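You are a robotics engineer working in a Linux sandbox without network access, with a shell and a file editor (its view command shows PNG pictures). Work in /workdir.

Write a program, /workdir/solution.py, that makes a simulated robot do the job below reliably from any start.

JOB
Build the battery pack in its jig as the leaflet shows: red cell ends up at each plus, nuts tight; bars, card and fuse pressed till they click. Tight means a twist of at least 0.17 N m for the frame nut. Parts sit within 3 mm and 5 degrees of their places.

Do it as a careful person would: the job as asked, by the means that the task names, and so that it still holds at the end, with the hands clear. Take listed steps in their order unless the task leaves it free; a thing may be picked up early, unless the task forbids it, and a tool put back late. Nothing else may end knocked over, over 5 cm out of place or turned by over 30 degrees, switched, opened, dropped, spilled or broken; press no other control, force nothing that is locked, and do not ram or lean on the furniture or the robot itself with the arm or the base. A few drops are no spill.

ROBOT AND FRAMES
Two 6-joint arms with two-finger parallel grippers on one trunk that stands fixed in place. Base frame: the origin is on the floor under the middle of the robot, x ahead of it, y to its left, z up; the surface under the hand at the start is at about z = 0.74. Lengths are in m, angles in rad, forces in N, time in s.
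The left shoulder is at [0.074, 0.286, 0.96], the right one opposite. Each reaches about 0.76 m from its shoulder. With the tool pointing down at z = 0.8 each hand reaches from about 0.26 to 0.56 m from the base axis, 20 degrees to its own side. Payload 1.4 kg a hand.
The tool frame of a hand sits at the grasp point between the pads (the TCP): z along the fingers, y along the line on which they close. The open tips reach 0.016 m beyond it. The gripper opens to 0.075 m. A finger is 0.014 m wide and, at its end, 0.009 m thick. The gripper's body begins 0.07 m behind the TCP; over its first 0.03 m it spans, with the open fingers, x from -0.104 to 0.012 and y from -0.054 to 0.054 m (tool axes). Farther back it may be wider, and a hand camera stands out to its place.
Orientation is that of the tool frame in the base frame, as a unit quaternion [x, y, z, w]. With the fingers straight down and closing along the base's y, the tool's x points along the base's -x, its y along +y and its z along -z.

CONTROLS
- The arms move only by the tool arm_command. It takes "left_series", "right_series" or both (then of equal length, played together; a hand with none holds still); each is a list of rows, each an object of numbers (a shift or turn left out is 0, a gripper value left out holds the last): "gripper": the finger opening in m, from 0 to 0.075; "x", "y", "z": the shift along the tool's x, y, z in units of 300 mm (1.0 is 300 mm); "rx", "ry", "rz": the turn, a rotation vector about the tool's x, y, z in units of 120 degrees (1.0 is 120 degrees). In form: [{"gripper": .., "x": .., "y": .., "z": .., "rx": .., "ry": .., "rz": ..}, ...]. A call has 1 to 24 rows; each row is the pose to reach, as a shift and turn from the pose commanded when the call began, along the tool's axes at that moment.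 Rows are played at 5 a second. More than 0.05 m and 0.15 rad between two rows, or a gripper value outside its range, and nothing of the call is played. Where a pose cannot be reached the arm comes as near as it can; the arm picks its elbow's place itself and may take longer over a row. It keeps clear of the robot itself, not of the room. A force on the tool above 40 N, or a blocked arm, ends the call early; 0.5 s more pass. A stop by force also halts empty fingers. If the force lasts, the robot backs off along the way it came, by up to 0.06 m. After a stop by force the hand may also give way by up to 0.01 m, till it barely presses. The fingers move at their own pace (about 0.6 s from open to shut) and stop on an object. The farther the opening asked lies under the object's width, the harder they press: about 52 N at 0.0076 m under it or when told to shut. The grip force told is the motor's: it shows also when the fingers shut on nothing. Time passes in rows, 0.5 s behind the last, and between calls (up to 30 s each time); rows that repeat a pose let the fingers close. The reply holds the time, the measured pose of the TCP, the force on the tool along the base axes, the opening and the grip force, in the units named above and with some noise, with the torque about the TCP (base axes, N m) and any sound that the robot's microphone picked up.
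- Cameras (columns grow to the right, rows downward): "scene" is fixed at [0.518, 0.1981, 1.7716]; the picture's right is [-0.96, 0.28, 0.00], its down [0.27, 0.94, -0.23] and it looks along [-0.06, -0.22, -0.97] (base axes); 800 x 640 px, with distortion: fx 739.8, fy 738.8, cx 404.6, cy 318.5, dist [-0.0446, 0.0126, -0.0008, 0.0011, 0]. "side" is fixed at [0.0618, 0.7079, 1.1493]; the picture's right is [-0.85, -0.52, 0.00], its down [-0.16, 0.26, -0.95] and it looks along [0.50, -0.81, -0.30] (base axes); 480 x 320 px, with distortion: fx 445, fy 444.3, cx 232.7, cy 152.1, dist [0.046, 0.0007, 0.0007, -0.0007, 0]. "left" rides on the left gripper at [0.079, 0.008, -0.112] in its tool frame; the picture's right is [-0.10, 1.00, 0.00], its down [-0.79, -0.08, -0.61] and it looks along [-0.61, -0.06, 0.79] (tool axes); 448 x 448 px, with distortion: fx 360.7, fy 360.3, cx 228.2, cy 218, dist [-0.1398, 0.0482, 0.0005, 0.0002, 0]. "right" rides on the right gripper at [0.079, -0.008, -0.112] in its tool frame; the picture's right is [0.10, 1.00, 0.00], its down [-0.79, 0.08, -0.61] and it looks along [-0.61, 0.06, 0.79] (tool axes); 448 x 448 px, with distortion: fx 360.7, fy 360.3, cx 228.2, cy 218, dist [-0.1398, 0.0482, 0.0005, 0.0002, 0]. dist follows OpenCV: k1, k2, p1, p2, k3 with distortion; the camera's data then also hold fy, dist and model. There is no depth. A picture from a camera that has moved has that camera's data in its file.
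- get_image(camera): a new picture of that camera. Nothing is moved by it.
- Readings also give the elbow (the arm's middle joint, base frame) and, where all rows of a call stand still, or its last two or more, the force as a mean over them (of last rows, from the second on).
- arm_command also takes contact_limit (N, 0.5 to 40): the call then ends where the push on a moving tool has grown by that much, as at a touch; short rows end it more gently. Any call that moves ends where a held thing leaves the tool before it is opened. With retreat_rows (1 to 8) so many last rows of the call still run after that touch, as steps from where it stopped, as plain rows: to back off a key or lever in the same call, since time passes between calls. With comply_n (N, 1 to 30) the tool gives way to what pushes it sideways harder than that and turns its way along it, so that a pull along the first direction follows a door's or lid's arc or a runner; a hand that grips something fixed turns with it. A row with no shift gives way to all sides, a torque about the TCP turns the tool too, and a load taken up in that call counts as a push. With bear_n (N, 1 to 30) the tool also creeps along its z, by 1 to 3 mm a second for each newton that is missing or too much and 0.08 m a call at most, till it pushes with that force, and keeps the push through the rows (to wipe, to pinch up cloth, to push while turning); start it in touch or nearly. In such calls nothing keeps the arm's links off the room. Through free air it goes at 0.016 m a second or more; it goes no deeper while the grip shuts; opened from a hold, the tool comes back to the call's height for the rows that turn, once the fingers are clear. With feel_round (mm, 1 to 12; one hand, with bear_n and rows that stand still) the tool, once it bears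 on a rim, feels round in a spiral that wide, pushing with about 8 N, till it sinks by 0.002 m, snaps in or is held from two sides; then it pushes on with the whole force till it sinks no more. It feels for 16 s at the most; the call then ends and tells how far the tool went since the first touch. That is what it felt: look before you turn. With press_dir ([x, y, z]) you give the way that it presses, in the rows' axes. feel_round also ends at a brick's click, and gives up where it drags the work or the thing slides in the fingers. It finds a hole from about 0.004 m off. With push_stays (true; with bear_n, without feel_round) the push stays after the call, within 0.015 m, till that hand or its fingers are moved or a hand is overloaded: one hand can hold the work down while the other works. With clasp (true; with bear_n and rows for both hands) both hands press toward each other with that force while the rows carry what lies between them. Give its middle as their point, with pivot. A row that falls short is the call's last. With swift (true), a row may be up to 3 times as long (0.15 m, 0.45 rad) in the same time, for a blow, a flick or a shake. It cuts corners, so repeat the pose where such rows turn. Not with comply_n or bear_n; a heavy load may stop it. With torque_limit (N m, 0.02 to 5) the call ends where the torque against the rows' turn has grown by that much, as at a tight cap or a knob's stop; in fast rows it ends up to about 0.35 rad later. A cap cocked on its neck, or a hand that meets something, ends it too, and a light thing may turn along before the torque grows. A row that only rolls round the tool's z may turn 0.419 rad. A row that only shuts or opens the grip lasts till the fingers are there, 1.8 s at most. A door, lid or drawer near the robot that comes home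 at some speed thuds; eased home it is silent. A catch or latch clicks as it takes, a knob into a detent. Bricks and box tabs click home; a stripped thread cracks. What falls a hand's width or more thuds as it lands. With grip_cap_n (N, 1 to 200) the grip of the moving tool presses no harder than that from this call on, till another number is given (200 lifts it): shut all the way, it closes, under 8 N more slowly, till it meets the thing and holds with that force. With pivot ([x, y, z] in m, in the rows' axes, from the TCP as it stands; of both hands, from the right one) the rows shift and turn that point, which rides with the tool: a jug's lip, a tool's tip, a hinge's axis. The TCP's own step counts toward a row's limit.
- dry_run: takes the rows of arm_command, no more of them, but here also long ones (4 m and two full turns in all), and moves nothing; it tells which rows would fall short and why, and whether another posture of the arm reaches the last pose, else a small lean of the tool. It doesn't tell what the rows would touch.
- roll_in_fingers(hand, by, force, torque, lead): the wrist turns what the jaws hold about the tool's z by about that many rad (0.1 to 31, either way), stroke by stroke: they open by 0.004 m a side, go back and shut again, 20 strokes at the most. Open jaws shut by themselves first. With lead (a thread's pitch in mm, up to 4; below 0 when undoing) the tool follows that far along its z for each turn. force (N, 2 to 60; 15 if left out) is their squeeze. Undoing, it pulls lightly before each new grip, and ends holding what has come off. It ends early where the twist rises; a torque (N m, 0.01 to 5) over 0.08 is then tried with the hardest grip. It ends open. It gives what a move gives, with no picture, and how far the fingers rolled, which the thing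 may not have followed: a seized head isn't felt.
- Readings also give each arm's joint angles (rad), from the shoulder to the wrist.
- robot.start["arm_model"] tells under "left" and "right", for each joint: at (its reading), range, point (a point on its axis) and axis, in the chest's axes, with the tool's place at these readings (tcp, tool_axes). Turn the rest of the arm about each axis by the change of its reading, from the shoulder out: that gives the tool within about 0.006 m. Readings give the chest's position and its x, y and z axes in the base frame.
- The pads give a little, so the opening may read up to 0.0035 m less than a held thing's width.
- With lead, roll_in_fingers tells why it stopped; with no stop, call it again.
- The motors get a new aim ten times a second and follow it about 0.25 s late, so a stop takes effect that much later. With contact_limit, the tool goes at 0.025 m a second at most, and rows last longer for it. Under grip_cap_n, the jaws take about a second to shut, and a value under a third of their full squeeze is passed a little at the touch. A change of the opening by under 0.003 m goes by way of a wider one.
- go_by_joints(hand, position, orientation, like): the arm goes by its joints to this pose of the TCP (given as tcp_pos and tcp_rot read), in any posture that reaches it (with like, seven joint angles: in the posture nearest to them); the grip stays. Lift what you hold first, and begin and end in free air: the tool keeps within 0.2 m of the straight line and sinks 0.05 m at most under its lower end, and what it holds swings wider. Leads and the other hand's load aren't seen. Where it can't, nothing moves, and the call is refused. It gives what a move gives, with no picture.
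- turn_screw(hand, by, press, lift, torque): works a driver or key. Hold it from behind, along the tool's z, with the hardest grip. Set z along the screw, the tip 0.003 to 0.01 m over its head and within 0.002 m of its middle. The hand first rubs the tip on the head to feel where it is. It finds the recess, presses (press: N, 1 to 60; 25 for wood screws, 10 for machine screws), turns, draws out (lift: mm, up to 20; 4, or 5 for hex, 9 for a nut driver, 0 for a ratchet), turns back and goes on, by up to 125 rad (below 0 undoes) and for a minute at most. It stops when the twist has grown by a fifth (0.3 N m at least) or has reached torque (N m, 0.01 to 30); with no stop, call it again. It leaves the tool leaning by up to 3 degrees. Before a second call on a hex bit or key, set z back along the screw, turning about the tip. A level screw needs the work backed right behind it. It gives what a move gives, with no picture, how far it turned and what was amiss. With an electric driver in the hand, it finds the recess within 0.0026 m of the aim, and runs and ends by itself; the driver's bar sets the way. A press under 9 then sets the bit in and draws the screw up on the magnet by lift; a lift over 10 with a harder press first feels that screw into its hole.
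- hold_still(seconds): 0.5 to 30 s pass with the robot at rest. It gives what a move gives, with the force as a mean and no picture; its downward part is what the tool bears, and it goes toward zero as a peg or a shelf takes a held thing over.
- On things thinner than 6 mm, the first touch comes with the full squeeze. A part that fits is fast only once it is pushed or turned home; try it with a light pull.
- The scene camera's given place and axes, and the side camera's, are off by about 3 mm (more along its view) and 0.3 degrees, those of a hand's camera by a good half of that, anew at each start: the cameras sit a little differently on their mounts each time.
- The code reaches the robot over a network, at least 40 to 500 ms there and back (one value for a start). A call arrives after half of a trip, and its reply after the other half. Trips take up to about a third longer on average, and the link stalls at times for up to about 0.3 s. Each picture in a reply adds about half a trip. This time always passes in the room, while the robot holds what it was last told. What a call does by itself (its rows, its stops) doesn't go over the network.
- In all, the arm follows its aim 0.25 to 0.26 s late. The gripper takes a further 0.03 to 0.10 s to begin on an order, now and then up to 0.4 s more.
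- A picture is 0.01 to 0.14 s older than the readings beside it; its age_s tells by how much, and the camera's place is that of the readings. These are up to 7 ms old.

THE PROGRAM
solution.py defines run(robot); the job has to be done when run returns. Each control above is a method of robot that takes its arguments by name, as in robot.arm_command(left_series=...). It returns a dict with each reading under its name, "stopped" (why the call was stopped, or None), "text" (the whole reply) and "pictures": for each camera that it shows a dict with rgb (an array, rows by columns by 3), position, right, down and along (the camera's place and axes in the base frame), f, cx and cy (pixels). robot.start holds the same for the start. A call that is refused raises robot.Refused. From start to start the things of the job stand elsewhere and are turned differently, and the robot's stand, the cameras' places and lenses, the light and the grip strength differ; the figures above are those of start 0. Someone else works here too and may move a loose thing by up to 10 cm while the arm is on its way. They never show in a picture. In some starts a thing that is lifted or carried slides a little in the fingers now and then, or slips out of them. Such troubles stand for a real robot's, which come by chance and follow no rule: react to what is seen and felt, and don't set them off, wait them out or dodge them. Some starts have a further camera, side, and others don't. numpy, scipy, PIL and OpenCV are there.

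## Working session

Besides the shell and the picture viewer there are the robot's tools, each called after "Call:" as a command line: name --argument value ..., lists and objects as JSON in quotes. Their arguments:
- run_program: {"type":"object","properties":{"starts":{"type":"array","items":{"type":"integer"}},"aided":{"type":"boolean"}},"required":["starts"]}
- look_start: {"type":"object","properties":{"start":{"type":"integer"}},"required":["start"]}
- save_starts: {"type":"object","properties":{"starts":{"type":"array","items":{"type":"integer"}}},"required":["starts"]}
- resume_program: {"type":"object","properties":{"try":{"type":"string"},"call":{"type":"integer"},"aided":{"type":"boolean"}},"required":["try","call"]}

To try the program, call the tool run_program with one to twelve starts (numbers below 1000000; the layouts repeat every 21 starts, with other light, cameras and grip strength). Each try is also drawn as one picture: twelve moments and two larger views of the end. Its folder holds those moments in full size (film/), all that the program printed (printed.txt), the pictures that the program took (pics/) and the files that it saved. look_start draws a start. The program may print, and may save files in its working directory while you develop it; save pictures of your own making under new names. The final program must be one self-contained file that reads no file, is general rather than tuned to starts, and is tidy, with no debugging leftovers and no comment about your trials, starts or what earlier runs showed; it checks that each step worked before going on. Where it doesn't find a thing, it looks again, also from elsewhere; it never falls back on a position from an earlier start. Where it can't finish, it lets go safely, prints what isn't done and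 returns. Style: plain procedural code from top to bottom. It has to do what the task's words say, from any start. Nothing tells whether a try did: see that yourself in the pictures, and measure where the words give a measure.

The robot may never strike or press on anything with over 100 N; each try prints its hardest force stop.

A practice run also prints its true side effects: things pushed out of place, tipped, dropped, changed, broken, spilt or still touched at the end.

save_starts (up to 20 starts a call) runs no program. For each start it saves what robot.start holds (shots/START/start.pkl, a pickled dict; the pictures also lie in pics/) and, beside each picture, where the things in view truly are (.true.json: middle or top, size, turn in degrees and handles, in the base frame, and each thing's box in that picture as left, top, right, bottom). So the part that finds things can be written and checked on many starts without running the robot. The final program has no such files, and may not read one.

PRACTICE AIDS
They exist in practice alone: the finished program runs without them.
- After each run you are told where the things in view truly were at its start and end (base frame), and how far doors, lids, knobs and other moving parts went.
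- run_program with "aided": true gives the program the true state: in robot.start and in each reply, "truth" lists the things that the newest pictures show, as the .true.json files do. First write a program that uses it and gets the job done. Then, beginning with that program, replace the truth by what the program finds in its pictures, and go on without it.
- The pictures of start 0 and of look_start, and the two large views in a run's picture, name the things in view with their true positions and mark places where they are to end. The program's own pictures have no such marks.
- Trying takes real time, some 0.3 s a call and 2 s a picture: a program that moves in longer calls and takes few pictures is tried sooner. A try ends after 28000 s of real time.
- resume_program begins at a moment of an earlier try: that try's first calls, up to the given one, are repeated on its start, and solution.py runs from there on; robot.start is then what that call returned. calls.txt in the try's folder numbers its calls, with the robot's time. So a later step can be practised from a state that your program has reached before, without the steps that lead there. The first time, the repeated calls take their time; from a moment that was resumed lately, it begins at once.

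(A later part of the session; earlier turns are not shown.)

```bash
cd /workdir; cat src/f_plan.py src/g_move.py
```

```text
# ---------------------------------------------------------------- grasps

PAD = 9
HOVER = 40
SLACK = 3
BAR_GRIP = (0, 16, (0, -8, 8), (15, 12, 9))
CELL_GRIP = (0, 18, (0,), (57, 51, 43))
# For each kind: the axis that the fingers close along, the width there, and where the pads
# may lie along the other level axis and along z, the best first.
GRIPS = {
    "holder": [(0, 56.5, (0, -15, 15, -30, 30, -50, 50), (11, 14))],
    "frame": [(0, 30.5, (0, -20, 20, -45, 45, -70, 70, -100, 100), (9, 11))],
    "plus cell": [CELL_GRIP],
    "minus cell": [CELL_GRIP],
    "nut": [(0, 23, (0,), (11, 13))],
    "blue bar": [BAR_GRIP, (1, 40, (0, -3, 3), (15, 11))],
    "yellow bar": [(0, 16, (0, -12, 12, -28, 28), (15, 12, 9))],
    "red bar": [BAR_GRIP, (1, 40, (0, -3, 3), (15, 11))],
    "card": [(1, 60, (0, -3, 3, -6, 6), (30, 34, 24))],
    "fuse": [(1, 29, (0, -3, 3, -5.5, 5.5), (22, 26))],
}


@cache
def symmetries(kind):
    """The turns about a part's z that leave it the same."""
    count = 24 if is_round(kind) else 2 if kind.endswith(("bar", "fuse")) else 1
    return np.array([pose(turn=(0, 0, 2 * np.pi * k / count)) for k in range(count)])


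def hand_skin():
    """Points over a hand that grips nothing, and opens by SLACK a side: x, y, z, the way they
    move as it opens, and how much room they need (0 to 2)."""
    rows = []
    for index, block in enumerate(hand_blocks(0)):
        finger, piece = divmod(index, len(FINGER) - 1)
        side, need = (BOTH[finger], piece // 2) if finger < 2 else (0, 2)
        block = block + np.outer(side * np.where(block[:, 1] == 0, -0.5, SLACK), (0, 1, 0))
        sizes = [length(block[-1] - block[-1 - step]) for step in (4, 2, 1)]
        shares = lattice(*[np.linspace(0, 1, int(size / (5, 10, 18)[need]) + 2) for size in sizes])
        shares = shares[((shares == 0) | (shares == 1)).any(1)]
        points = np.where(lattice((0, 1), (0, 1), (0, 1)), shares[:, None], 1 - shares[:, None]).prod(2) @ block
        rows += [(*point, side, need) for point in points]
    return np.array(rows, np.float32)


SKIN = hand_skin()
BULK = np.vstack(hand_blocks(0)[-4:])


def hand_points(tools, widths):
    tools = np.float32(tools)
    opening = np.float32(widths)[:, None] / 2 * tools[:, :3, 1]
    return SKIN[:, :3] @ tools[:, :3, :3].transpose(0, 2, 1) + tools[:, None, :3, 3] + opening[:, None] * SKIN[:, 3, None]


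@cache
def grips_of(kind, askew):
    """All the poses of a hand on a part, with their widths and how poorly they hold.
    Those that are askew reach farther, but only serve to fetch the part."""
    leans = [(0, 0), *lattice(np.array([-12, -7, 7, 12]) * DEG, (0, 1.5))] if askew else [(0, 0)]
    rows = []
    for rank, (axis, width, alongs, heights) in enumerate(GRIPS[kind]):
        for sign in BOTH if len(symmetries(kind)) == 1 else (1,):
            closing = sign * np.eye(3)[axis]
            upright = pose_of_axes([np.cross(closing, (0, 0, -1)), closing, (0, 0, -1)], 0)
            for angle, along, height in lattice(np.arange(0, 360, 7.5) * DEG, alongs, heights):
                pads = pose(along * np.eye(3)[1 - axis] + (0, 0, height), closing * angle) @ upright
                cost = 2 * rank + 3 * abs(along) / max(max(alongs), 10) + abs(height - heights[0]) / 8
                rows += [(pads @ pose(turn=(lean, 0, 0)) @ pose((0, 0, -PAD - back)), width, cost + 25 * abs(lean), lean)
                         for lean, back in leans if not lean or round(angle / DEG) % 15 == 0]
    tools, widths, costs, leans = map(np.array, zip(*rows))
    body = hand_points(tools, widths)[:, SKIN[:, 4] == 2].reshape(-1, 3)
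    free = ~np.any([is_inside(solid, body, 8).reshape(len(tools), -1).any(1) for solid in shape_of(kind).solids], 0)
    return Record(tools=tools[free], widths=widths[free], costs=np.float32(costs[free]), askew=leans[free] != 0)


def room_around(*left_out):
    """Height maps of everything but these parts, each with a wider margin than the one before."""
    things = [thing for thing in known(*left_out) if thing.parent.kind != "arm"]
    heights = np.maximum(height_map(things), world.strangers)
    heights[(heights == 0) & (cv2.dilate(world.top, np.ones((9, 9), np.uint8)) == 0)] = -50
    return np.array([cv2.dilate(heights, cv2.getStructuringElement(cv2.MORPH_ELLIPSE, (2 * cells + 1,) * 2)) + above
                     for cells, above in ((0, 0.8), (1, 0.8), (2, 1.5), (4, 6), (8, 14))])


def crowding(tools, widths, room):
    """A cost for how near the hand comes to things at each pose; infinite where it would touch them."""
    costs, need = np.zeros(len(tools)), np.int32(SKIN[:, 4])
    for start in range(0, len(tools), 100):
        batch = slice(start, start + 100)
        points = hand_points(tools[batch], widths[batch])
        rows, columns = map_cells(points)
        cells = np.ravel_multi_index((need, rows, columns), room.shape)
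        for level, cost in ((2, 0.5), (1, 2.5), (0, np.inf)):
            costs[batch][(room[level:].ravel()[cells] > points[..., 2] - float(table_level())).any(1)] = cost
    return costs


def body_room(tools):
    """How far ahead of the robot's base axis the whole hand stays."""
    return (tools[..., 0, :3] @ BULK.T).min(-1) + tools[..., 0, 3]


def strain(arm, tools, caution=1.0):
    """A cost for how near its limits the arm is at each pose; infinite beyond them."""
    joints = joints_to_reach(arm, tools)
    slack = np.minimum(joints - arm.limits[0], arm.limits[1] - joints).min(-1)
    elbow = arm.bends[2] + arm.signs[2] * (joints[..., 2] - arm.at[2])
    cost = 4 * np.exp(-slack / 0.15) + 3 * np.exp((0.25 - elbow) / 0.3) + np.maximum(180 - body_room(tools), 0) / 12
    return np.where((slack > 0.05 * caution) & (elbow > 0.25 * caution) & (body_room(tools) > 115 * caution), cost, np.inf)


# ---------------------------------------------------------------- planning a part's way

REGRASP = 7


def station(thing, place, lift=HOVER):
    """A place of a part, with the cost of each way to hold it there (by arm, equal turn and grip)."""
    tools = (place @ symmetries(thing.kind))[:, None] @ thing.grips.tools
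    pitch = np.arctan2(-tools[..., 2, 0], -tools[..., 2, 2])
    tips = tools[..., 2, 3] + FINGER[0][2] * tools[..., 2, 2] + np.abs(tools[..., 2, 1]) * thing.grips.widths / 2
    use = (np.abs(tools[..., 2, 1]) < 0.3) & (pitch > -42 * DEG) & (pitch < 70 * DEG)
    use &= tips < apply(place, thing.shape.corners[0])[:, 2].max() - 2
    costs = np.full((len(world.arms), *use.shape), np.inf, np.float32)
    for row, arm in zip(costs, world.arms):
        row[use] = np.maximum(strain(arm, tools[use]), strain(arm, raised(tools[use], lift)))
    return Record(place=place, costs=costs + np.float32((pitch / DEG - 10) / 30) ** 2, checked=False)


def check_room(thing, stop, room):
    """Adds to a station's costs how near the hand comes to other things."""
    turns, grips = np.nonzero(np.isfinite(stop.costs).any(0))
    tools = stop.place @ symmetries(thing.kind)[turns] @ thing.grips.tools[grips]
    stop.costs[:, turns, grips] += crowding(tools, thing.grips.widths[grips], room)
    stop.checked = True
    return stop


def free_spots(thing, room):
    """Poses in which a part may be put down for a new grasp."""
    spots = []
    taken = (room[3] > 7) | (cv2.erode(world.top, np.ones((15, 15), np.uint8)) == 0)
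    rest = resting(thing.shape, RESTS[thing.kind][0])
    corners = apply(rest, np.vstack(thing.shape.corners))
    sole = lattice(*[evenly(low - 6, high + 6, 6) for low, high in zip(corners.min(0)[:2], corners.max(0)[:2])], [0])
    centres = lattice(np.arange(260, 620, 20), np.arange(-400, 401, 20), [table_level()])
    for yaw in [0] if is_round(thing.kind) else np.arange(0, 2 * np.pi / (len(symmetries(thing.kind)) if rest[2, 2] > 0.9 else 1), 15 * DEG):
        turn = pose(turn=(0, 0, yaw))
        free = centres[~taken[map_cells(centres[:, None] + apply(turn, sole))].any(1)]
        while len(free):
            spots.append(pose(free[0]) @ turn @ rest)
            free = free[length(free - free[0]) > (50 if is_round(thing.kind) else 70)]
    return spots


def best_way(thing, start, spots, goal):
    """The cheapest way from station to station: its cost and its legs as (from, to, arm, grip)."""
    stops = [goal, *spots]
    costs = np.array([stop.costs.min(1) for stop in stops])
    onward, holding = np.r_[0, np.full(len(spots), np.inf)], []
    for _ in range(4 if spots else 1):
        table = costs + np.float32(onward)[:, None, None]
        holding.append((table.min(0) + thing.grips.costs, table.argmin(0)))
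        onward = np.r_[0, (costs[1:] + holding[-1][0]).min((1, 2)) + REGRASP]
    legs, total = [], (start.costs.min(1) + holding[-1][0]).min()
    while start is not goal and np.isfinite(total):
        value, following = holding.pop()
        arm, grip = np.unravel_index((start.costs.min(1) + value).argmin(), value.shape)
        legs.append((start, stops[following[arm, grip]], arm, grip))
        start = legs[-1][1]
    return total, legs


def is_in_reach(arm, tool):
    """Asks the robot about poses near its body, which the arm's model doesn't cover."""
    if body_room(tool) > 195:
        return True
    joints = np.linspace(joints_for(arm, arm.read), joints_to_reach(arm, tool), 5)[1:]
    return is_allowed(arm, [chain(arm, angles)[0] for angles in joints])


def hold_at(thing, stop, arm, grip):
    """The part's pose at a station, in the one of its equal turns that suits this grip."""
    return stop.place @ symmetries(thing.kind)[stop.costs[arm, :, grip].argmin()]


def plan(thing, seat, by_table, askew):
    """The first leg of a part's best way to its seat, or None."""
    thing.grips, room = grips_of(thing.kind, askew), room_around(thing)
    start = check_room(thing, station(thing, where(thing)), room)
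    goal = check_room(thing, station(thing, where(first(seat.base)) @ seat.local, seat.depth + 20), room)
    goal.costs[..., thing.grips.askew | ((thing.grips.tools[:, 2, 2] > -0.999) & (thing.kind == "nut"))] = np.inf
    spots = [station(thing, spot) for spot in free_spots(thing, room)] if by_table else []
    for _ in range(150):
        cost, legs = best_way(thing, start, spots, goal)
        if not legs:
            break
        if [check_room(thing, stop, room) for _, stop, _, _ in legs if not stop.checked]:
            continue
        blocked = [(stop, arm, grip) for *ends, arm, grip in legs for stop in ends
                   if not is_in_reach(world.arms[arm], hold_at(thing, stop, arm, grip) @ thing.grips.tools[grip])]
        if not blocked:
            _, stop, arm, grip = legs[0]
            turn = np.linalg.inv(start.place) @ hold_at(thing, start, arm, grip)
            base = first(seat.base) if stop is goal else world.table
            end = np.linalg.inv(where(base)) @ hold_at(thing, stop, arm, grip) @ np.linalg.inv(turn)
            spot = spot_on(base, end, seat.depth, seat.rest) if stop is goal else spot_on(base, end)
            return Record(cost=cost, thing=thing, arm=world.arms[arm], grip=turn @ thing.grips.tools[grip],
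                          width=thing.grips.widths[grip], spot=spot, legs=legs)
        for stop, arm, grip in blocked:
            tools = (stop.place @ symmetries(thing.kind))[:, None] @ thing.grips.tools
            tool = hold_at(thing, stop, arm, grip) @ thing.grips.tools[grip]
            alike = (tools[..., :3, :3] * tool[:3, :3]).sum((-1, -2)) > 2.99
            stop.costs[arm][alike & (body_room(tools) < body_room(tool) + 1)] = np.inf
    return None


def choose_leg(things, seat):
    """The best next move toward a seat of any of these parts; the wider searches are made only where needed."""
    legs = []
    for by_table, askew, enough in ((False, False, 11), (True, False, np.inf)):
        legs += filter(None, (plan(thing, seat, by_table, askew) for thing in things))
        if any(leg.cost < enough for leg in legs):
            return min(legs, key=lambda leg: leg.cost)
    return None


def spare_spot(arm):
    """Where a hand can put down what it holds, as it holds it."""
    thing, room = arm.held, room_around()
    if thing.kind == "card":
        return spot_on(first("card rack"), homes_of(thing)[0][1], 12.6, 4)
    places = np.concatenate([spot @ symmetries(thing.kind) for spot in free_spots(thing, room)])
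    tools = places @ np.linalg.inv(thing.local)
    costs = strain(arm, tools) + length(tools[:, :3, 3] - where(arm)[:3, 3]) / 200 + 3 * tools[:, 2, 2]
    for index in np.argsort(costs)[:min(np.isfinite(costs).sum(), 200)]:
        if np.isfinite(crowding(tools[[index]], [thing.width], room)[0]):
            return spot_on(world.table, np.linalg.inv(where(world.table)) @ places[index])
    raise Trouble(f"there is no room to put the {thing.kind} down")


def plan_drag(thing):
    """The arm, its pose on a part, and the shift that slides the part into the open and toward the robot."""
    room, place = room_around(thing), where(thing)
    sole = apply(place, thing.shape.edges[::4, :3])
    body = apply(place, thing.shape.corners[0])
    top = np.r_[body.mean(0)[:2], body[:, 2].max()]
    tools = np.array([pointing_down(top, *angles) for angles in lattice(np.arange(-180, 180, 15), np.arange(-20, 65, 10)) * DEG])
    tools = tools @ FINGERTIPS
    near = crowding(tools, np.zeros(len(tools)), room)
    tools, near, ways = tools[np.isfinite(near)], near[np.isfinite(near)], []
    for distance, angle in lattice((40, 70, 100), np.arange(0, 360, 15) * DEG):
        shift = distance * np.array([np.cos(angle), np.sin(angle), 0])
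        path = room[0][map_cells(sole + np.arange(8, distance + 9, 4)[:, None, None] * shift / distance)]
        if np.abs(path).max() < 3 and len(tools):
            ends = pose(shift) @ tools
            cramped = sum((room[-1][map_cells(sole + shift + aside)] > 20).mean() for aside in 15 * lattice(BOTH, BOTH, [0]))
            costs = near + crowding(ends, np.zeros(len(tools)), room) + 2 * cramped + max(top[0] + shift[0] - 450, 0) / 10
            for arm in world.arms:
                total = costs + strain(arm, raised(tools, HOVER)) + np.maximum(strain(arm, tools), strain(arm, ends))
                ways.append((total.min(), arm, np.linalg.inv(place) @ tools[total.argmin()], shift))
    cost, *way = min(ways, key=lambda way: way[0], default=[np.inf])
    if np.isinf(cost) or thing.kind.endswith("cell") and place[2, 2] > 0.5:
        raise Trouble(f"the {thing.kind} cannot be reached")
    return way


# ---------------------------------------------------------------- moving

ROW_UNITS = np.repeat([300, 120 * DEG], 3)
STIFFNESS = 1000 * np.array([400, 400, 400, 20, 18, 9])  # of the joints, in N mm a rad


def act(control, **arguments):
    """Calls the robot and takes in its readings."""
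    reply = getattr(world.robot, control)(**arguments)
    for arm in world.arms:
        note_pose(arm, read_pose(reply, arm.name))
        arm.gap = 1000 * reply[arm.name + "_finger_gap"]
    world.clicks += "snap" in reply["text"] or "click" in reply["text"]
    return reply


def rows_for(origin, readings):
    return [dict(zip(("x", "y", "z", "rx", "ry", "rz"), map(float, offset(origin, reading) / ROW_UNITS)))
            for reading in readings]


def play(arm, readings, gap=None, told=None, **options):
    """Moves a hand through poses that are given as the robot reads them. A hand under load is not
    where it was last told to be."""
    origins = [arm.read if told is None else told, *readings]
    for start in range(0, len(readings), 24):
        rows = rows_for(origins[start], readings[start:start + 24])
        if gap is not None:
            rows[0]["gripper"] = float(np.clip(gap, 0, 75)) / 1000
        reply = act("arm_command", **{arm.name + "_series": rows}, **options)
        if reply["stopped"]:
            break
    return reply


def between(start, end, step=35.0, turn=0.12):
    """Poses in a straight line after start and up to end."""
    motion = offset(start, end)
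    count = int(max(length(motion[:3]) / step, length(motion[3:]) / turn)) + 1
    return [moved(start, motion * (k + 1) / count) for k in range(count)]


def go(arm, target, step=35.0, gap=None, **options):
    """Moves a hand straight to where it truly is at the target."""
    goal = reading_for(arm, target)
    return play(arm, between(arm.read, goal, step) + [goal], gap, **options)


def check_hold(arm):
    if arm.held and arm.gap < arm.held.width - 5:
        raise Trouble(f"the {arm.held.kind} slipped out of the fingers")


def check_move(arm, reply):
    check_hold(arm)
    if reply["stopped"]:
        raise Trouble(f"the {arm.name} arm was stopped: {reply['stopped']}")


def servo(arm, target, within, turn=0.012, tries=4):
    """Corrects a hand till its grasp point, or the foot of what it holds, is at the target.
    The joints stick a little, so the wrist is left alone once it is near enough."""
    point = arm.held.local[:3, 3] if arm.held else np.zeros(3)
    for _ in range(tries):
        shift = apply(target, point) - apply(where(arm), point)
        if length(offset(where(arm), target)[3:]) > turn or length(shift) > 6:
            goal = reading_for(arm, target)
        elif length(shift * (1, 1, 0.6)) > within:
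            joints = joints_for(arm, arm.read)
            motions = chain(arm, joints)[1][:, :3]
            joints[:3] += np.linalg.solve(motions[:3] + np.cross(motions[3:].T, apply(arm.read, point)).T, shift)
            goal = chain(arm, joints)[0]
        else:
            break
        check_move(arm, play(arm, between(arm.read, goal, 10) + [goal]))


def spaced(arm, joints, step, turn):
    """Read poses along a path of joint angles, as far apart as a row may be."""
    poses = [chain(arm, angles)[0] for angles in joints]
    motions = np.array([offset(a, b) for a, b in zip(poses, poses[1:])])
    rows = np.r_[0, np.cumsum(np.maximum(length(motions[:, :3]) / step, length(motions[:, 3:]) / turn))]
    shares = np.linspace(0, 1, int(rows[-1]) + 3)[1:]
    marks = rows[-1] * np.minimum(shares * 1.1, 0.5 + shares / 2)
    return [chain(arm, angles)[0] for angles in np.transpose([np.interp(marks, rows, angle) for angle in joints.T])]


def park_pose(arm):
    return pointing_down((200, arm.side * 520, 980), arm.side * 50 * DEG)


def path_depth(arm, joints, room):
    """How deep the hand and its load come into the room that other things need."""
    reads = np.array([chain(arm, angles)[0] for angles in joints])
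    tools = np.array([locate_hand(arm, read)[0] for read in reads])
    points = hand_points(tools, np.full(len(tools), max(arm.gap, 30)))
    if arm.held:
        load = apply(arm.held.local, arm.held.shape.edges[::3, :3])
        points = np.hstack([points, [apply(tool, load) for tool in tools]])
    body = np.minimum(body_room(reads[[0, -1]]).min(), 170) - body_room(reads)[reads[:, 2, 3] < 930].min(initial=999)
    return max((room[map_cells(points)] + table_level() - points[..., 2]).max(), body - 3)


def route(arm, target):
    """Joint angles that lead up, over everything and down to the target, by the lowest clear way."""
    start, room = where(arm), room_around()[-1]
    ends = [joints_for(arm, arm.read), joints_to_reach(arm, target)]
    drawn_in = joints_for(arm, pointing_down((330, arm.side * 300, 940)))
    shares, ways = np.linspace(0, 1, 41)[:, None], []
    for lift, pull in sorted(lattice(np.arange(0, 141, 20), (0, 0.3, 0.6, 1)), key=lambda way: way @ (1, 150)):
        level = min(start[2, 3], target[2, 3]) + lift
        up, down = (joints_to_reach(arm, np.array([raised(end, share * max(0, level - end[2, 3])) for share in shares[::4, 0]]))
                    for end in (start, target))
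        over = up[-1] + shares * (down[-1] - up[-1])
        over[:, 1:5] += pull * np.sin(np.pi * shares) * (drawn_in - over)[:, 1:5]
        over = np.clip(over, *(arm.limits + [[0.02], [-0.02]]))
        ways.append((path_depth(arm, over, room), np.vstack([ends[0], up[1:-1], over, down[-2:0:-1], ends[1]])))
        if ways[-1][0] <= 0:
            break
    return min(ways, key=lambda way: way[0])[1]


def sweep(arm, joints, gap=None):
    check_move(arm, play(arm, spaced(arm, joints, *((28, 0.11) if arm.held else (40, 0.125))), gap))


def park(arm):
    if length(where(arm)[:3, 3] - park_pose(arm)[:3, 3]) > 100:
        sweep(arm, route(arm, park_pose(arm)))


def travel(arm, target, gap=None):
    """Takes a hand to a pose in free air, with the other one out of the way."""
    for other in world.arms:
        if other is not arm:
            park(other)
    sweep(arm, route(arm, target), gap)


def set_fingers(arm, gap):
    return play(arm, [arm.read] * 3, gap)


def foot_of(arm):
    """The lowest point of a hand or of what it holds, in the tool frame."""
    return arm.held.local[:3, 3] if arm.held else np.array([0, 0, FINGER[0][2]])


def lower(arm, depth):
    """Sinks a hand slowly till it touches, or by this much. Tells whether it touched."""
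    goal = reading_for(arm, raised(where(arm), -depth))
    reply = play(arm, between(arm.read, goal, 1.3), contact_limit=5)
    check_hold(arm)
    return bool(reply["stopped"])


def is_allowed(arm, readings):
    """Asks the robot if it would go to the last of these poses, and not stop short of its own body."""
    text = world.robot.dry_run(**{arm.name + "_series": rows_for(arm.read, readings)})["text"]
    return f"{len(readings)} (" not in text or f"row {len(readings)}: the arm would meet the other arm" in text


def press(arm, force, shifts=((0, 0, 0),)):
    """Presses straight down, goes through these shifts, and eases off. The joints are soft, the wrist most
    of all, so each is told to go on by as much as it will give, as far as the robot allows that."""
    joints = joints_for(arm, arm.read)
    motions = chain(arm, joints)[1]
    levers = -(motions[2] + np.cross(motions[3:].T, apply(arm.read, foot_of(arm)))[:, 2])
    for share in (1, 0.7, 0.4, 0.2, 0):
        loaded = raised(chain(arm, joints + share * force * levers / STIFFNESS)[0], (share - 1) * force / 1.4)
        if is_allowed(arm, [pose(np.min(shifts, 0)) @ loaded]):
            break
    path = between(arm.read, loaded, 5, 0.04) + [pose(shift) @ loaded for shift in shifts]
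    reply, told = play(arm, path), path[-1]
    for _ in range(2):
        if not reply["stopped"]:
            told, reply = arm.read, play(arm, between(told, arm.read, 10, 0.06), told=told)
    unsettle(arm)
    check_hold(arm)


def bear_down(arm, force, **options):
    """Presses straight down with this force."""
    down = [-float(part) for part in where(arm)[2, :3]]
    play(arm, [arm.read] * 10, bear_n=force, press_dir=down, **options)
    unsettle(arm)
    check_hold(arm)
```

```bash
cd /workdir; cat src/j_skills.py dev/hooks.py dev/run1.py dev/short.py dev/peck.py; cat lg.sh ev.sh ed.py build.py sh.py crop2.py
```

```text
# ---------------------------------------------------------------- handling a part

PADS = (0, 0, PAD)
FINGERTIPS = pose((-4, 0, -FINGER[0][2]))
JOLTED = np.array([1, 1, 1.5, 0.03, 0.03, 0.02])


def look_at(arm, thing, doubt):
    loosen(thing, doubt, PADS if thing is arm.held else None)
    look(arm)


def approach(arm, thing, tool, gap):
    """Brings a hand over a pose on a part, and makes sure that the part is still there."""
    before = where(thing)
    travel(arm, raised(before @ tool, HOVER), gap)
    look_at(arm, thing, NUDGED * (1 if thing.parent is world.table else 0.2))
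    if thing.seen is False:
        lose(thing)
    shift = offset(before, where(thing))
    if not thing.found or length(shift[:3]) > 10 or length(shift[3:]) > 0.25:
        raise Trouble(f"the {thing.kind} is not where it was")
    servo(arm, raised(where(thing) @ tool, 20), 2.5, 0.03)
    look(arm)


def lift(arm, height=HOVER):
    check_move(arm, go(arm, raised(where(arm), height), 15))


def pick(leg):
    arm, thing, wider = leg.arm, leg.thing, np.array([8, 4, 0])
    costs = crowding(np.array([where(thing) @ leg.grip] * 3), leg.width + wider, room_around(thing))
    gap = leg.width + 2 * SLACK + wider[np.minimum(costs, 9).argmin()]
    approach(arm, thing, leg.grip, gap)
    servo(arm, where(thing) @ leg.grip, 0.8)
    miss = offset(where(thing) @ leg.grip, where(arm)) * (1, 0, 1, 0, 1, 0)
    set_fingers(arm, 0)
    if abs(arm.gap + 1.5 - leg.width) > 3.5:
        set_fingers(arm, gap)
        lose(thing)
        raise Trouble(f"the fingers missed the {thing.kind}")
    settle(thing, arm, np.linalg.inv(moved(leg.grip, miss)), [0.5, 0.15, 0.5, 0.01, 0.02, 0.01], PADS)
    arm.held, thing.width, thing.not_at = thing, leg.width, []
    lift(arm)


def hand_over(arm, spot, height):
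    """The pose of a hand that holds its part so high over a spot."""
    return raised(pose_of(spot), height) @ np.linalg.inv(arm.held.local)


def line_up(arm, spot):
    """Brings the held part to just over its spot, going by the hand's camera."""
    thing = arm.held
    if spot.base.kind == "holder":
        loosen(spot.base, IN_PLAY)
    look_at(arm, thing, SLID)
    tool = hand_over(arm, spot, 0)
    if not np.isfinite(strain(arm, tool, 0.4)) or not thing.seen:
        raise Trouble(f"the {thing.kind} has shifted too far in the fingers")
    servo(arm, hand_over(arm, spot, spot.depth + 4), 1.5)
    look_at(arm, thing, 0.3 * SLID)
    servo(arm, hand_over(arm, spot, spot.depth + 2), 0.6, 0.008, 5)


def standing_out(thing, spot):
    """How high the part's highest-riding end stands above its place."""
    corners = np.vstack(thing.shape.corners) * (not is_round(thing.kind))
    return (apply(where(thing), corners) - apply(pose_of(spot), corners))[:, 2].max()


def sink_in(arm, spot):
    """Lowers the held part into a spot, feeling for the way in, and aiming anew where it stays on the rim."""
    thing = arm.held
    travel(arm, hand_over(arm, spot, spot.depth + 20))
    for _ in range(4):
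        line_up(arm, spot)
        clicks = world.clicks
        for options in ({}, {"feel_round": 5}):
            bear_down(arm, 6, **options)
            look_at(arm, thing, 0.5 * SLID)
            if world.clicks > clicks or standing_out(thing, spot) < spot.rest:
                return world.clicks > clicks
        lift(arm, spot.depth + 12 - standing_out(thing, spot))
    raise Trouble(f"the {thing.kind} does not go into its place")


def leave_on(arm, base):
    thing, arm.held = arm.held, None
    settle(thing, base, np.linalg.inv(where(base)) @ where(thing), JOLTED)


def let_go(arm, base):
    width = arm.held.width
    leave_on(arm, base)
    set_fingers(arm, width + 2 * SLACK)
    unsettle(arm)
    lift(arm)
    look(arm)


def put_down(arm, spot):
    if spot.depth:
        sink_in(arm, spot)
    else:
        travel(arm, hand_over(arm, spot, 20))
        look_at(arm, arm.held, SLID)
        servo(arm, hand_over(arm, spot, 5), 2.5)
        look_at(arm, arm.held, 0.3 * SLID)
        servo(arm, hand_over(arm, spot, 0), 1.5)
    let_go(arm, spot.base)


def tighten(arm, nut, spot):
    """Screws down a nut that sits on its post."""
    height = (where(arm)[2, 3] - where(nut)[2, 3])
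    for _ in range(6):
        reply = act("roll_in_fingers", hand=arm.name, by=20, force=15, torque=0.28, lead=1.1)
        unsettle(arm)
        look_at(arm, nut, [0.5, 0.5, 2, 0.01, 0.01, 0])
        if "twist" in (reply["stopped"] or "") and standing_out(nut, spot) < 2:
            return
        middle = np.r_[pose_of(spot)[:2, 3], where(nut)[2, 3] + height]
        servo(arm, pointing_down(middle, np.arctan2(-where(arm)[1, 0], -where(arm)[0, 0])), 1)
    raise Trouble("the nut does not come tight")


def install(arm, seat, spot):
    """Puts the held part in its seat, and makes it fast."""
    thing = arm.held
    clicked = sink_in(arm, spot)
    if seat.clicks and not clicked:
        clicks = world.clicks
        bear_down(arm, 28)
        clicked = world.clicks > clicks
    if thing.kind == "nut":
        leave_on(arm, spot.base)
        tighten(arm, thing, spot)
        lift(arm)
    else:
        let_go(arm, spot.base)
    if thing.seen is False or standing_out(thing, spot) > 2.5 or clicked != seat.clicks:
        raise Trouble(f"the {thing.kind} does not sit in its place")
    settle(thing, spot.base, spot.local, [1, 1, 0.3, 0.005, 0.005, 0.005])
    seat.thing = thing


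def drag(thing):
    """Presses on a part that no grasp can take, and slides it to where there is more room and reach."""
    arm, tool, shift = plan_drag(thing)
    approach(arm, thing, tool, 0)
    servo(arm, raised(where(thing) @ tool, 3), 1.5)
    bear_down(arm, 5)
    start = where(arm)
    path = between(arm.read, reading_for(arm, pose(shift) @ start), 6)
    play(arm, path, bear_n=5, press_dir=[-float(part) for part in start[2, :3]])
    went = (where(arm) - start)[:3, 3] * (1, 1, 0)
    settle(thing, world.table, np.linalg.inv(where(world.table)) @ pose(went) @ where(thing), 2 * NUDGED)
    unsettle(arm)
    lift(arm)
    look(arm)


def clear_hands():
    """After a trouble: sets down what a hand still holds, and takes the hands up."""
    for arm in world.arms:
        if arm.held:
            try:
                lift(arm, 25)
                put_down(arm, spare_spot(arm))
            except Trouble as trouble:
                print(trouble)
        if arm.held:
            thing = arm.held
            if arm.gap > thing.width - 5:
                for _ in range(3):
                    bear_down(arm, 3)
            leave_on(arm, world.table)
            lose(thing)
            set_fingers(arm, thing.width + 2 * SLACK)
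        go(arm, raised(where(arm), np.clip(table_level() + 150 - where(arm)[2, 3], 0, HOVER)), 15)


def advance(seat):
    """Takes the next step toward filling a seat."""
    survey()
    things = [thing for thing in known() if thing.kind == seat.kind and is_loose(thing)]
    if not things:
        raise Trouble(f"no {seat.kind} is to be seen")
    leg = choose_leg(things, seat)
    if leg is None:
        drag(things[0])
        return
    pick(leg)
    if leg.spot.base is world.table:
        put_down(leg.arm, leg.spot)
    else:
        install(leg.arm, seat, leg.spot)


def fill_seat(seat):
    for _ in range(10):
        try:
            advance(seat)
        except (Trouble, world.robot.Refused) as trouble:
            print(trouble)
            clear_hands()
        if seat.thing:
            return True
    return False
import pickle,os,time,traceback
from PIL import Image
np.set_printoptions(linewidth=200,suppress=True,precision=2)
D=Record(n=0,t=0,t0=time.time(),pics=0)
import builtins
LOG=open('log.txt','a',buffering=1)
def print(*a,**k): builtins.print(*a,**{**k,'file':LOG})
def say(*a): print(*a); builtins.print(*a)
def fmt(v): return '['+' '.join(f'{x:.1f}' for x in v)+']'
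def six(v): return fmt(np.asarray(v)*[1,1,1,57.3,57.3,57.3])
class Spy:
    def __init__(s,r): s.r=r; s.start=r.start; s.Refused=r.Refused
    def __getattr__(s,name):
        f=getattr(s.r,name)
        def g(**k):
            r=f(**k); D.n+=1
            if 'time' in r:
                D.t=r['time']; h=k.get('hand') or ('left' if 'left_series' in k else 'right'); rows=k.get(h+'_series',[])
                std=('time','left','right','chest')
                extra=[l for l in r['text'].split('\n') if not l.startswith(std) or 'hand' in l[:12]]
                last=[rows[-1].get(c,0)*300 for c in 'xyz'] if rows else []
                a=[x for x in world.arms if x.name==h][0]
                print(f"  {D.n} t{D.t:.0f} {name[:4]} {h[0]} n{len(rows)} d{fmt(a.read[:3,:3]@last) if rows else ''} got{fmt(read_pose(r,h)[:3,3]-a.read[:3,3])} F{fmt(r[h+'_wrist_force'])} gap{r[h+'_finger_gap']*1000:.1f}",{a:b for a,b in k.items() if 'series' not in a} or '',r['stopped'] or '',*extra)
            elif name=='dry_run': print(' ',D.n,'dry',r['text'][:100])
            return r
        return g
def draw(shot,s=2):
    im=cv2.resize(np.uint8(shot.rgb),None,fx=s,fy=s,interpolation=cv2.INTER_CUBIC)
    pl=placed(known())
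    if pl:
        sg=in_sight(shot,where(shot.camera),pl,pl)
        for p in pixels_of(shot,sg.edges[:,:3]): cv2.circle(im,tuple(np.round(((p+.5)*s-.5)*16).astype(int)),9,(255,0,255),-1,cv2.LINE_AA,4)
    return im
def state():
    return {k:v for k,v in world.__dict__.items() if k not in('robot','last')}
def slim():
    for t in world.things: t.__dict__.pop('grips',None); t.__dict__.pop('result',None)
def checkpoint(extra=None):
    slim(); pickle.dump((state(),D.n,extra),open(f'ck{D.n:04d}.pkl','wb')); print('CHECKPOINT',D.n,f'real {time.time()-D.t0:.0f}s')
_develop=develop
def develop(picture,camera):
    shapes=[t.__dict__.pop('shape') for t in world.things]; slim()
    pickle.dump((picture,camera,state()),open(f'p{D.n:04d}.pkl','wb'))
    for t,s in zip(world.things,shapes): t.shape=s
    return _develop(picture,camera)
_look=look
def look(arm):
    before=where(arm); loc=[t.local for t in world.things]
    shot=_look(arm); out=[]
    for t,l in zip(world.things,loc):
        if t.found and t.seen is not None:
            d=offset(l,t.local); big=length(d[:3])>.4 or t is arm.held
            if big or not t.seen: out.append(f"{t.kind}{'' if t.seen else '!!'} {t.result.support:.2f}/{t.result.colour:.2f}"+(six(d) if big else '') if t.result else t.kind+'!!none')
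    print(f'  {D.n} look {arm.name[0]} hand',six(offset(before,where(arm))),' '.join(out))
    return shot
_pick=pick
def pick(leg):
    pit=lambda M:round(np.arctan2(-M[2,0],-M[2,2])/DEG)
    print(f"PICK {leg.thing.kind} {leg.arm.name} at{fmt(where(leg.thing)[:3,3])} cost {leg.cost:.1f} legs {len(leg.legs)} pitch {pit(where(leg.thing)@leg.grip)}/{pit(pose_of(leg.spot)@leg.grip)} pad{fmt(apply(leg.grip,(0,0,PAD)))}")
    return _pick(leg)
def restore(robot,path):
    st,D.n,extra=pickle.load(open(path,'rb')); world.__dict__.update(st); world.robot=robot
    for t in world.things: t.shape=shape_of(t.kind)
    for s,n in zip(world.seats,leaflet_steps()): s.__dict__.update({k:v for k,v in n.__dict__.items() if k!='thing'})
    return extra
_so=standing_out
def standing_out(thing,spot):
    v=_so(thing,spot); d=offset(pose_of(spot),where(thing)); print(f'      out {v:.1f} {thing.kind}',fmt(where(thing)[:3,3]-pose_of(spot)[:3,3]),fmt(where(spot.base)[:3,:3].T@pose_of(spot)[:3,:3]@d[3:]*57.3)); return v
_bd=bear_down
def bear_down(arm,force,**o):
    if arm.held and hasattr(D,'spot'): print('      from',fmt(where(arm.held)[:3,3]-pose_of(D.spot)[:3,3]))
    _bd(arm,force,**o)
    if arm.held and hasattr(D,'spot'): print('      to  ',fmt(where(arm.held)[:3,3]-pose_of(D.spot)[:3,3]))
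_lu=line_up
def line_up(arm,spot): D.spot=spot; return _lu(arm,spot)
_pd=plan_drag
def plan_drag(thing):
    w=_pd(thing); M=where(thing)@w[1]; print('DRAG',thing.kind,w[0].name,fmt(where(thing)[:3,3]),'shift',fmt(w[2]),'z',M[:3,2],'x',M[:3,0]); return w
_lose=lose
def lose(thing): print('LOSE',thing.kind,fmt(where(thing)[:3,3])); _lose(thing)
_search=search
def search(shot,thing,turns,least):
    _search(shot,thing,turns,least)
    if D.n>8: print('   search',thing.kind,least,thing.seen,[(round(r[0],2),fmt((where(r[1])@r[2])[:3,3]),round(r[2][2,2],1)) for r in world.last[:2]])
def run(robot):
    robot=Spy(robot)
    set_up(robot); get_bearings()
    print([(t.kind,t.found) for t in world.things if not t.found])
    try:
        for seat in world.seats:
            checkpoint(); fill_seat(seat)
        checkpoint(); look_from_above()
    except Exception: traceback.print_exc(file=__import__('sys').stdout)
_hm=height_map
def height_map(things):
    extra=[]
    if world.seats[0].thing and any(t is world.seats[0].thing for t in things):
        for s in world.seats[9:15]:
            if not s.thing: extra.append(Record(kind='x',shape=shape_of(s.kind),parent=world.seats[0].thing,local=s.local,slot=slice(STATES-6,STATES)))
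    return _hm(list(things)+extra)
def run(robot):
    robot=Spy(robot); k=int(os.getcwd().split('start')[-1])%21
    try:
        set_up(robot); get_bearings()
        checkpoint(); fill_seat(world.seats[0])
        if k in (0,17):
            t=first('frame' if k==0 else 'yellow bar'); a=where(t); drag(t); survey(); print('DRAGGED',six(offset(a,where(t))))
        for seat in world.seats[-2:]:
            checkpoint(); print('SEAT',seat.kind,fill_seat(seat))
        checkpoint(); [park(a) for a in world.arms]; look_from_above()
    except Exception: traceback.print_exc(file=__import__('sys').stdout)
_sink=sink_in
def rel(thing,spot):
    d=offset(pose_of(spot),where(thing)); return fmt(where(thing)[:3,3]-pose_of(spot)[:3,3])+fmt(where(spot.base)[:3,:3].T@pose_of(spot)[:3,:3]@d[3:]*57.3)
def install(arm,seat,spot):
    thing=arm.held
    if not seat.clicks:
        _sink(arm,spot); let_go(arm,spot.base); settle(thing, spot.base, spot.local, [1, 1, 0.3, 0.005, 0.005, 0.005]); seat.thing=thing; return
    travel(arm, hand_over(arm, spot, spot.depth + 20)); look_at(arm,thing,SLID); c=world.clicks
    card=thing.kind=='card'; x0=-.8 if card else 3.5
    trials=[(2,0,3),(-2,0,3),(0,2,3),(0,-2,3),(3.5,0,3),(-3.5,0,3),(2,0,5),(-2,0,5),(0,2,5),(0,-2,5),(3.5,0,5),(-3.5,0,5)]
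    for i,(dx,dy,f) in enumerate(trials+[(0,0,4)]*5):
        servo(arm, hand_over(arm, spot, spot.depth + 6), 1.5)
        if spot.base.kind == "holder": loosen(spot.base, IN_PLAY)
        look_at(arm, thing, 0.3 * SLID)
        servo(arm, pose((x0+dx,dy,0))@hand_over(arm, spot, spot.depth + 3), 0.6, 0.008, 5)
        a=rel(thing,spot); h=standing_out(thing,spot); last=i>=len(trials)
        t=lower(arm,h-6); b=rel(thing,spot).split(']')[0]; s=''
        if standing_out(thing,spot)>9:
            k=np.arange(22); r=1.5+k*.16; press(arm,f,np.c_[r*np.cos(k*.8),r*np.sin(k*.8),0*k]); s=rel(thing,spot).split(']')[0]
        if last: lower(arm,standing_out(thing,spot)+3)
        look(arm); print('PECK',thing.kind,dx,dy,f,a.split(']')[0],'->',b,s,'seen',rel(thing,spot),world.clicks>c)
        if world.clicks>c or last and standing_out(thing,spot)<spot.rest+1: break
        lift(arm,spot.depth+6-standing_out(thing,spot))
    for f,dx,dy in ((4,0,0),(8,0,0),(12,0,0),(12,4,0),(12,-4,0),(12,8,0),(12,-8,0),(12,0,6),(12,0,-6),(20,0,0),(20,6,0),(20,-6,0),(30,0,0),(30,8,0),(30,-8,0)):
        if world.clicks>c: break
        press(arm,f,np.outer([0,.5,1,1],(dx,dy,0))); b=rel(thing,spot); look_at(arm,thing,.3*SLID); print('PRESS',f,dx,dy,b,'seen',rel(thing,spot),world.clicks>c)
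    let_go(arm,spot.base); print('PRESS end',rel(thing,spot),thing.seen); settle(thing, spot.base, spot.local, [1, 1, 0.3, 0.005, 0.005, 0.005]); seat.thing=thing
_hm=height_map
def height_map(things):
    extra=[]
    if world.seats[0].thing and any(t is world.seats[0].thing for t in things):
        for s in world.seats[9:15]:
            if not s.thing: extra.append(Record(kind='x',shape=shape_of(s.kind),parent=world.seats[0].thing,local=s.local,slot=slice(STATES-6,STATES)))
    return _hm(list(things)+extra)
def run(robot):
    robot=Spy(robot)
    try:
        set_up(robot); get_bearings()
        fill_seat(world.seats[0])
        for seat in world.seats[-2:]:
            for _ in range(3):
                try:
                    if not seat.thing: advance(seat)
                except Trouble as e: print('TROUBLE',e); clear_hands()
    except Exception: traceback.print_exc(file=__import__('sys').stdout)
#!/bin/bash
# lg.sh run [from] [to]
f=/workdir/runs/$1/log.txt; [ -f $f ] || f=/workdir/runs/$1/printed.txt
sed -e "s/; the commanded pose is now the measured one//g; s/, 'press_dir': \[[^]]*\]//; s/stopped in row [0-9]* ([a-z]* hand): //g; s/stops so far: [0-9]*, the hardest at [0-9]* N//; s/np.float64//g; s/ (the readings are from after the stop)//g; s/it sank and bears again, or is held from two sides/SANK/g; s/the [a-z]* tool went since the first touch://; s/the force on the tool passed its limit at/FORCE/g; s/ arm_ / /; s/-0\.0/0/g; s/ 0\.0/ 0/g" $f | awk -v a=${2:-0} -v b=${3:-99999} '{ if ($1 ~ /^[0-9]+$/) n=$1+0; if (n>=a && n<=b) print }' | cut -c1-${W:-260}
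#!/bin/bash
# key events
/workdir/lg.sh $1 $2 $3 | grep -v "^  [0-9]* \(look\|dry\)\|^   search\|CHECKP" | awk '!/^  [0-9]+ t/ || /bear_n|heard|FORCE|roll|stopped|blocked/' | sed 's/ n10 d\[[^]]*\]//; s/F\[[^]]*\] //' | cut -c1-${W:-170} | uniq
def sub(f,a,b,n=1):
    f='/workdir/src/'+f+'.py' if '/' not in f else f
    s=open(f).read(); assert a in s,(f,a); open(f,'w').write(s.replace(a,b,n))
def cut(f,a,b,new):
    f='/workdir/src/'+f+'.py' if '/' not in f else f
    s=open(f).read(); i=s.index(a); j=s.index(b,i+1) if b else len(s); open(f,'w').write(s[:i]+new+s[j:])
import sys,glob,os
parts=['a_geom','col']+sorted(os.path.basename(p)[:-3] for p in glob.glob('/workdir/src/[b-y]_*.py'))
text=''.join(open(f'/workdir/src/{p}.py').read() for p in parts if os.path.exists(f'/workdir/src/{p}.py'))
for extra in sys.argv[1:]: text+='\n\n'+open(extra).read()
open('/workdir/solution.py','w').write(text.rstrip()+'\n')
print(len(text.splitlines()),'lines')
# usage: sh.py run n1 n2 ... : replays the looks and draws overlays (prefix r: raw)
from lib import *
def load(run,n):
    pic,cam,st=pickle.load(open(f'/workdir/runs/{run}/p{n:04d}.pkl','rb')); world.__dict__.update(st)
    for t in world.things: t.shape=shape_of(t.kind)
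    return pic,cam
def relook(run,n):
    pic,cam=load(run,n)
    class Rb:
        def get_image(s,camera): return {'pictures':{camera:pic}}
    world.robot=Rb()
    return look(cam.parent) if cam.parent else develop(pic,cam)
if __name__=='__main__':
    ims=[]
    for a in sys.argv[2:]:
        shot=relook(sys.argv[1],int(a.lstrip('r'))); s=2 if shot.camera.parent else 1
        im=cv2.resize(np.uint8(shot.rgb),None,fx=s,fy=s,interpolation=cv2.INTER_CUBIC) if a[0]=='r' else draw(shot,s)
        if len(sys.argv)>6: im=cv2.resize(im,None,fx=.7,fy=.7,interpolation=cv2.INTER_AREA)
        cv2.putText(im,a,(5,25),0,.8,(255,255,0),2); ims.append(im)
    save(grid(ims,2 if len(ims)<5 else 3),'/workdir/v/a.png')
# crop2.py run:n:x0:y0:w:h[:o]... stacked, gamma lifted
from sh import *
ims=[]
for a in sys.argv[1:]:
    p=a.split(':'); run,n,x0,y0,w,h=p[0],*map(int,p[1:6]); s=max(2,round(950/w))
    pic,cam=load(run,n); im=cv2.resize(np.uint8(255*(np.float32(pic['rgb'])/255)**.55),None,fx=s,fy=s,interpolation=cv2.INTER_CUBIC)
    if len(p)>6:
        shot=relook(run,n); pl=placed(known()); sg=in_sight(shot,where(shot.camera),pl,pl)
        for q in pixels_of(shot,sg.edges[:,:3]): cv2.circle(im,tuple(np.round(((q+.5)*s-.5)*16).astype(int)),18,(255,0,255),-1,cv2.LINE_AA,4)
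    im=im[y0*s:(y0+h)*s,x0*s:(x0+w)*s].copy(); cv2.putText(im,f'{run[-2:]}:{n}',(5,25),0,.8,(255,255,0),2); ims.append(im)
save(grid(ims,2),'/workdir/v/a.png')
```

View /workdir/start0/pics/000_scene.png

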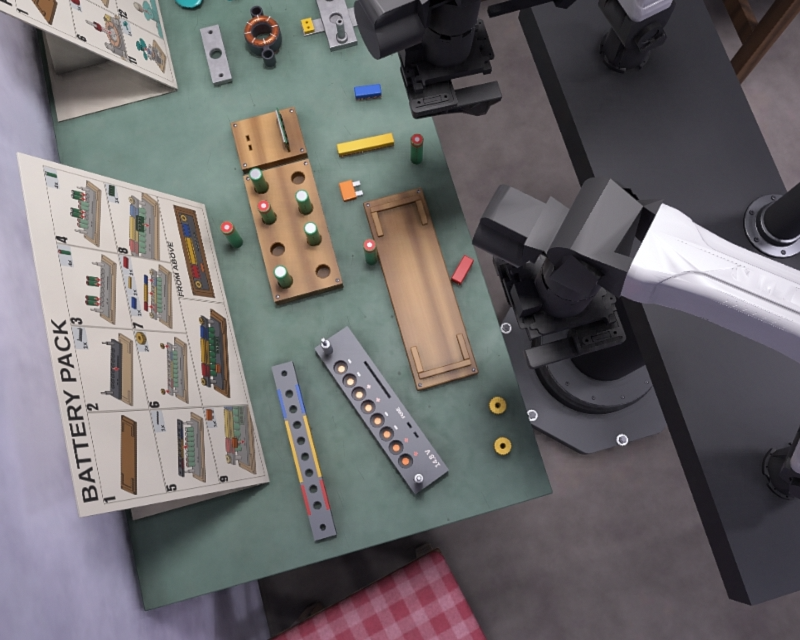

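```bash
cd /workdir; ls runs | tail -30; W=200 ./lg.sh 016_start21 | grep -A4 -B1 "bear_n" | grep -v "look\|^--" | head -120
```

```text
010_start0
010_start1
010_start2
011_start2
012_start2
012_start3
012_start4
013_start2
013_start3
013_start4
014_start10
014_start2
014_start9
015_start2
015_start9
016_start21
016_start22
016_start23
016_start24
016_start30
016_start38
017_start22
018_start21
018_start23
018_start26
018_start28
019_start21
019_start23
019_start26
019_start44
      from [0.4 0.3 8.6]
  36 t92 l n10 d[0 0 0] got[-0.7 -1.6 -9.0] F[-4.1 3.9 6.0] gap55.5 {'bear_n': 6} 
      to   [-1.1 -1.8 -0.5]
      out 0.6 holder [0.3 -0.7 0.4] [0 0.3 -0.1]
  38 t94 l n3 d[0.0 0 0] got[-2.2 0.5 1.0] F[0.2 -0.3 8.6] gap62.2  
  46 t106 l n2 d[1.5 0.3 -2.0] got[1.7 -0.2 -2.0] F[-2.4 0.6 2.0] gap0.0  
  47 t109 l n10 d[0.0 0 0] got[10.5 -4.7 -1.5] F[1.6 -0.6 4.4] gap0.0 {'bear_n': 5} 
  48 t113 l n17 d[-99.6 -1.5 0.3] got[-87.7 -7.4 -2.1] F[2.7 -0.7 6.3] gap0.0 {'bear_n': 5} 
  49 t114 l n4 d[-0.1 0.4 39.7] got[-17.2 7.3 13.1] F[2.3 -1.3 -1.1] gap0.0  
DRAGGED [-91.6 3.9 0.4 0.1 0 6.0]
CHECKPOINT 51 real 165s
      from [-0.1 -0.4 14.8]
  70 t149 r n10 d[0 0 0] got[5.3 0.5 -2.3] F[-0.4 0 6.0] gap58.6 {'bear_n': 6} 
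      to   [5.9 0.4 12.8]
      out 14.2 card [6.8 -0.1 14.1] [0.1 -2.0 -0.2]
      from [6.8 -0.1 14.1]
  72 t167 r n10 d[0.0 0 0] got[4.9 -6.7 -0.8] F[1.5 3.3 4.9] gap58.6 {'bear_n': 6, 'feel_round': 5}   [0.0037, 0048, 0003]
      to   [12.7 -5.5 13.8]
      out 15.7 card [12.5 -4.7 14.4] [2.1 -5.6 1.7]
      out 15.7 card [12.5 -4.7 14.4] [2.1 -5.6 1.7]
      from [0.0 -0.3 14.3]
  82 t179 r n10 d[0.0 0 0] got[4.6 1.9 -2.3] F[-1.1 -0.4 6.2] gap58.6 {'bear_n': 6} 
      to   [5.4 2.1 12.5]
      out 13.9 card [6.3 1.2 13.7] [0.1 -2.7 -0.4]
      from [6.3 1.2 13.7]
  84 t196 r n10 d[0.0 0 0] got[-3.6 -7.1 -1.4] F[1.4 0.1 5.6] gap58.6 {'bear_n': 6, 'feel_round': 5}   [0032, 0079, 0002]
      to   [4.0 -4.8 12.8]
      out 14.9 card [5.1 -5.8 13.9] [1.6 -5.7 -0.2]
      out 14.9 card [5.1 -5.8 13.9] [1.6 -5.7 -0.2]
      from [-0.1 -0.4 14.4]
  96 t211 r n10 d[0 0 0] got[6.6 2.1 -3.1] F[-1.2 0.2 6.0] gap58.6 {'bear_n': 6} 
      to   [8.0 1.1 12.1]
      out 14.2 card [8.1 0.6 13.8] [0.4 -2.7 -0.3]
      from [8.1 0.6 13.8]
  98 t228 r n10 d[0 0 0] got[-0.3 -7.7 -2.6] F[0.9 0.1 7.4] gap58.6 {'bear_n': 6, 'feel_round': 5}   [0004, 0073, 0005]
      to   [10.2 -6.5 12.1]
      out 14.9 card [11.3 -5.7 13.8] [1.7 -7.9 1.0]
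      out 14.9 card [11.3 -5.7 13.8] [1.7 -7.9 1.0]
      from [0.0 0 14.3]
  110 t243 r n10 d[0 0 0] got[0.8 -0.3 -13.7] F[-2.0 -1.4 5.9] gap58.6 {'bear_n': 6} 
      to   [1.3 -0.6 1.0]
      out 2.2 card [0.1 0 2.0] [0.2 -1.1 -0.3]
      from [0.1 0 2.0]
  112 t246 r n10 d[0 0 0] got[4.2 -0.6 -8.5] F[-15.4 -3.4 28.6] gap58.6 {'bear_n': 28}  heard: snap
      to   [5.8 -1.8 -6.2]
  113 t248 r n3 d[0.0 0 0] got[-0.5 0.5 -3.9] F[-7.2 -1.6 13.3] gap65.8  
  114 t249 r n4 d[0.0 -0.5 40.4] got[-3.8 -1.8 33.7] F[-0.9 -1.0 -2.2] gap65.6  
      from [-0.2 -0.2 12.6]
  159 t314 r n10 d[0.0 0 0] got[3.4 -0.7 -8.8] F[-3.4 -1.6 7.3] gap27.6 {'bear_n': 6} 
      to   [3.4 -0.6 4.5]
      out 7.3 fuse [5.8 -0.7 7.0] [0.5 -2.0 -0.5]
      from [5.8 -0.7 7.0]
  161 t316 r n10 d[0.0 0 0] got[2.4 0.1 -6.8] F[-6.8 0.6 5.8] gap27.6 {'bear_n': 28} FORCE 46 N heard: snap  FORCE 46 N
      to   [7.7 -1.4 -0.2]
  162 t318 r n3 d[0.0 0 0] got[2.2 -0.6 0.2] F[-0.9 -0.8 0.4] gap34.8   
  163 t319 r n4 d[0.2 -0.6 40.4] got[-0.8 -1.2 37.2] F[-0.3 -0.1 -1.6] gap34.8   
```

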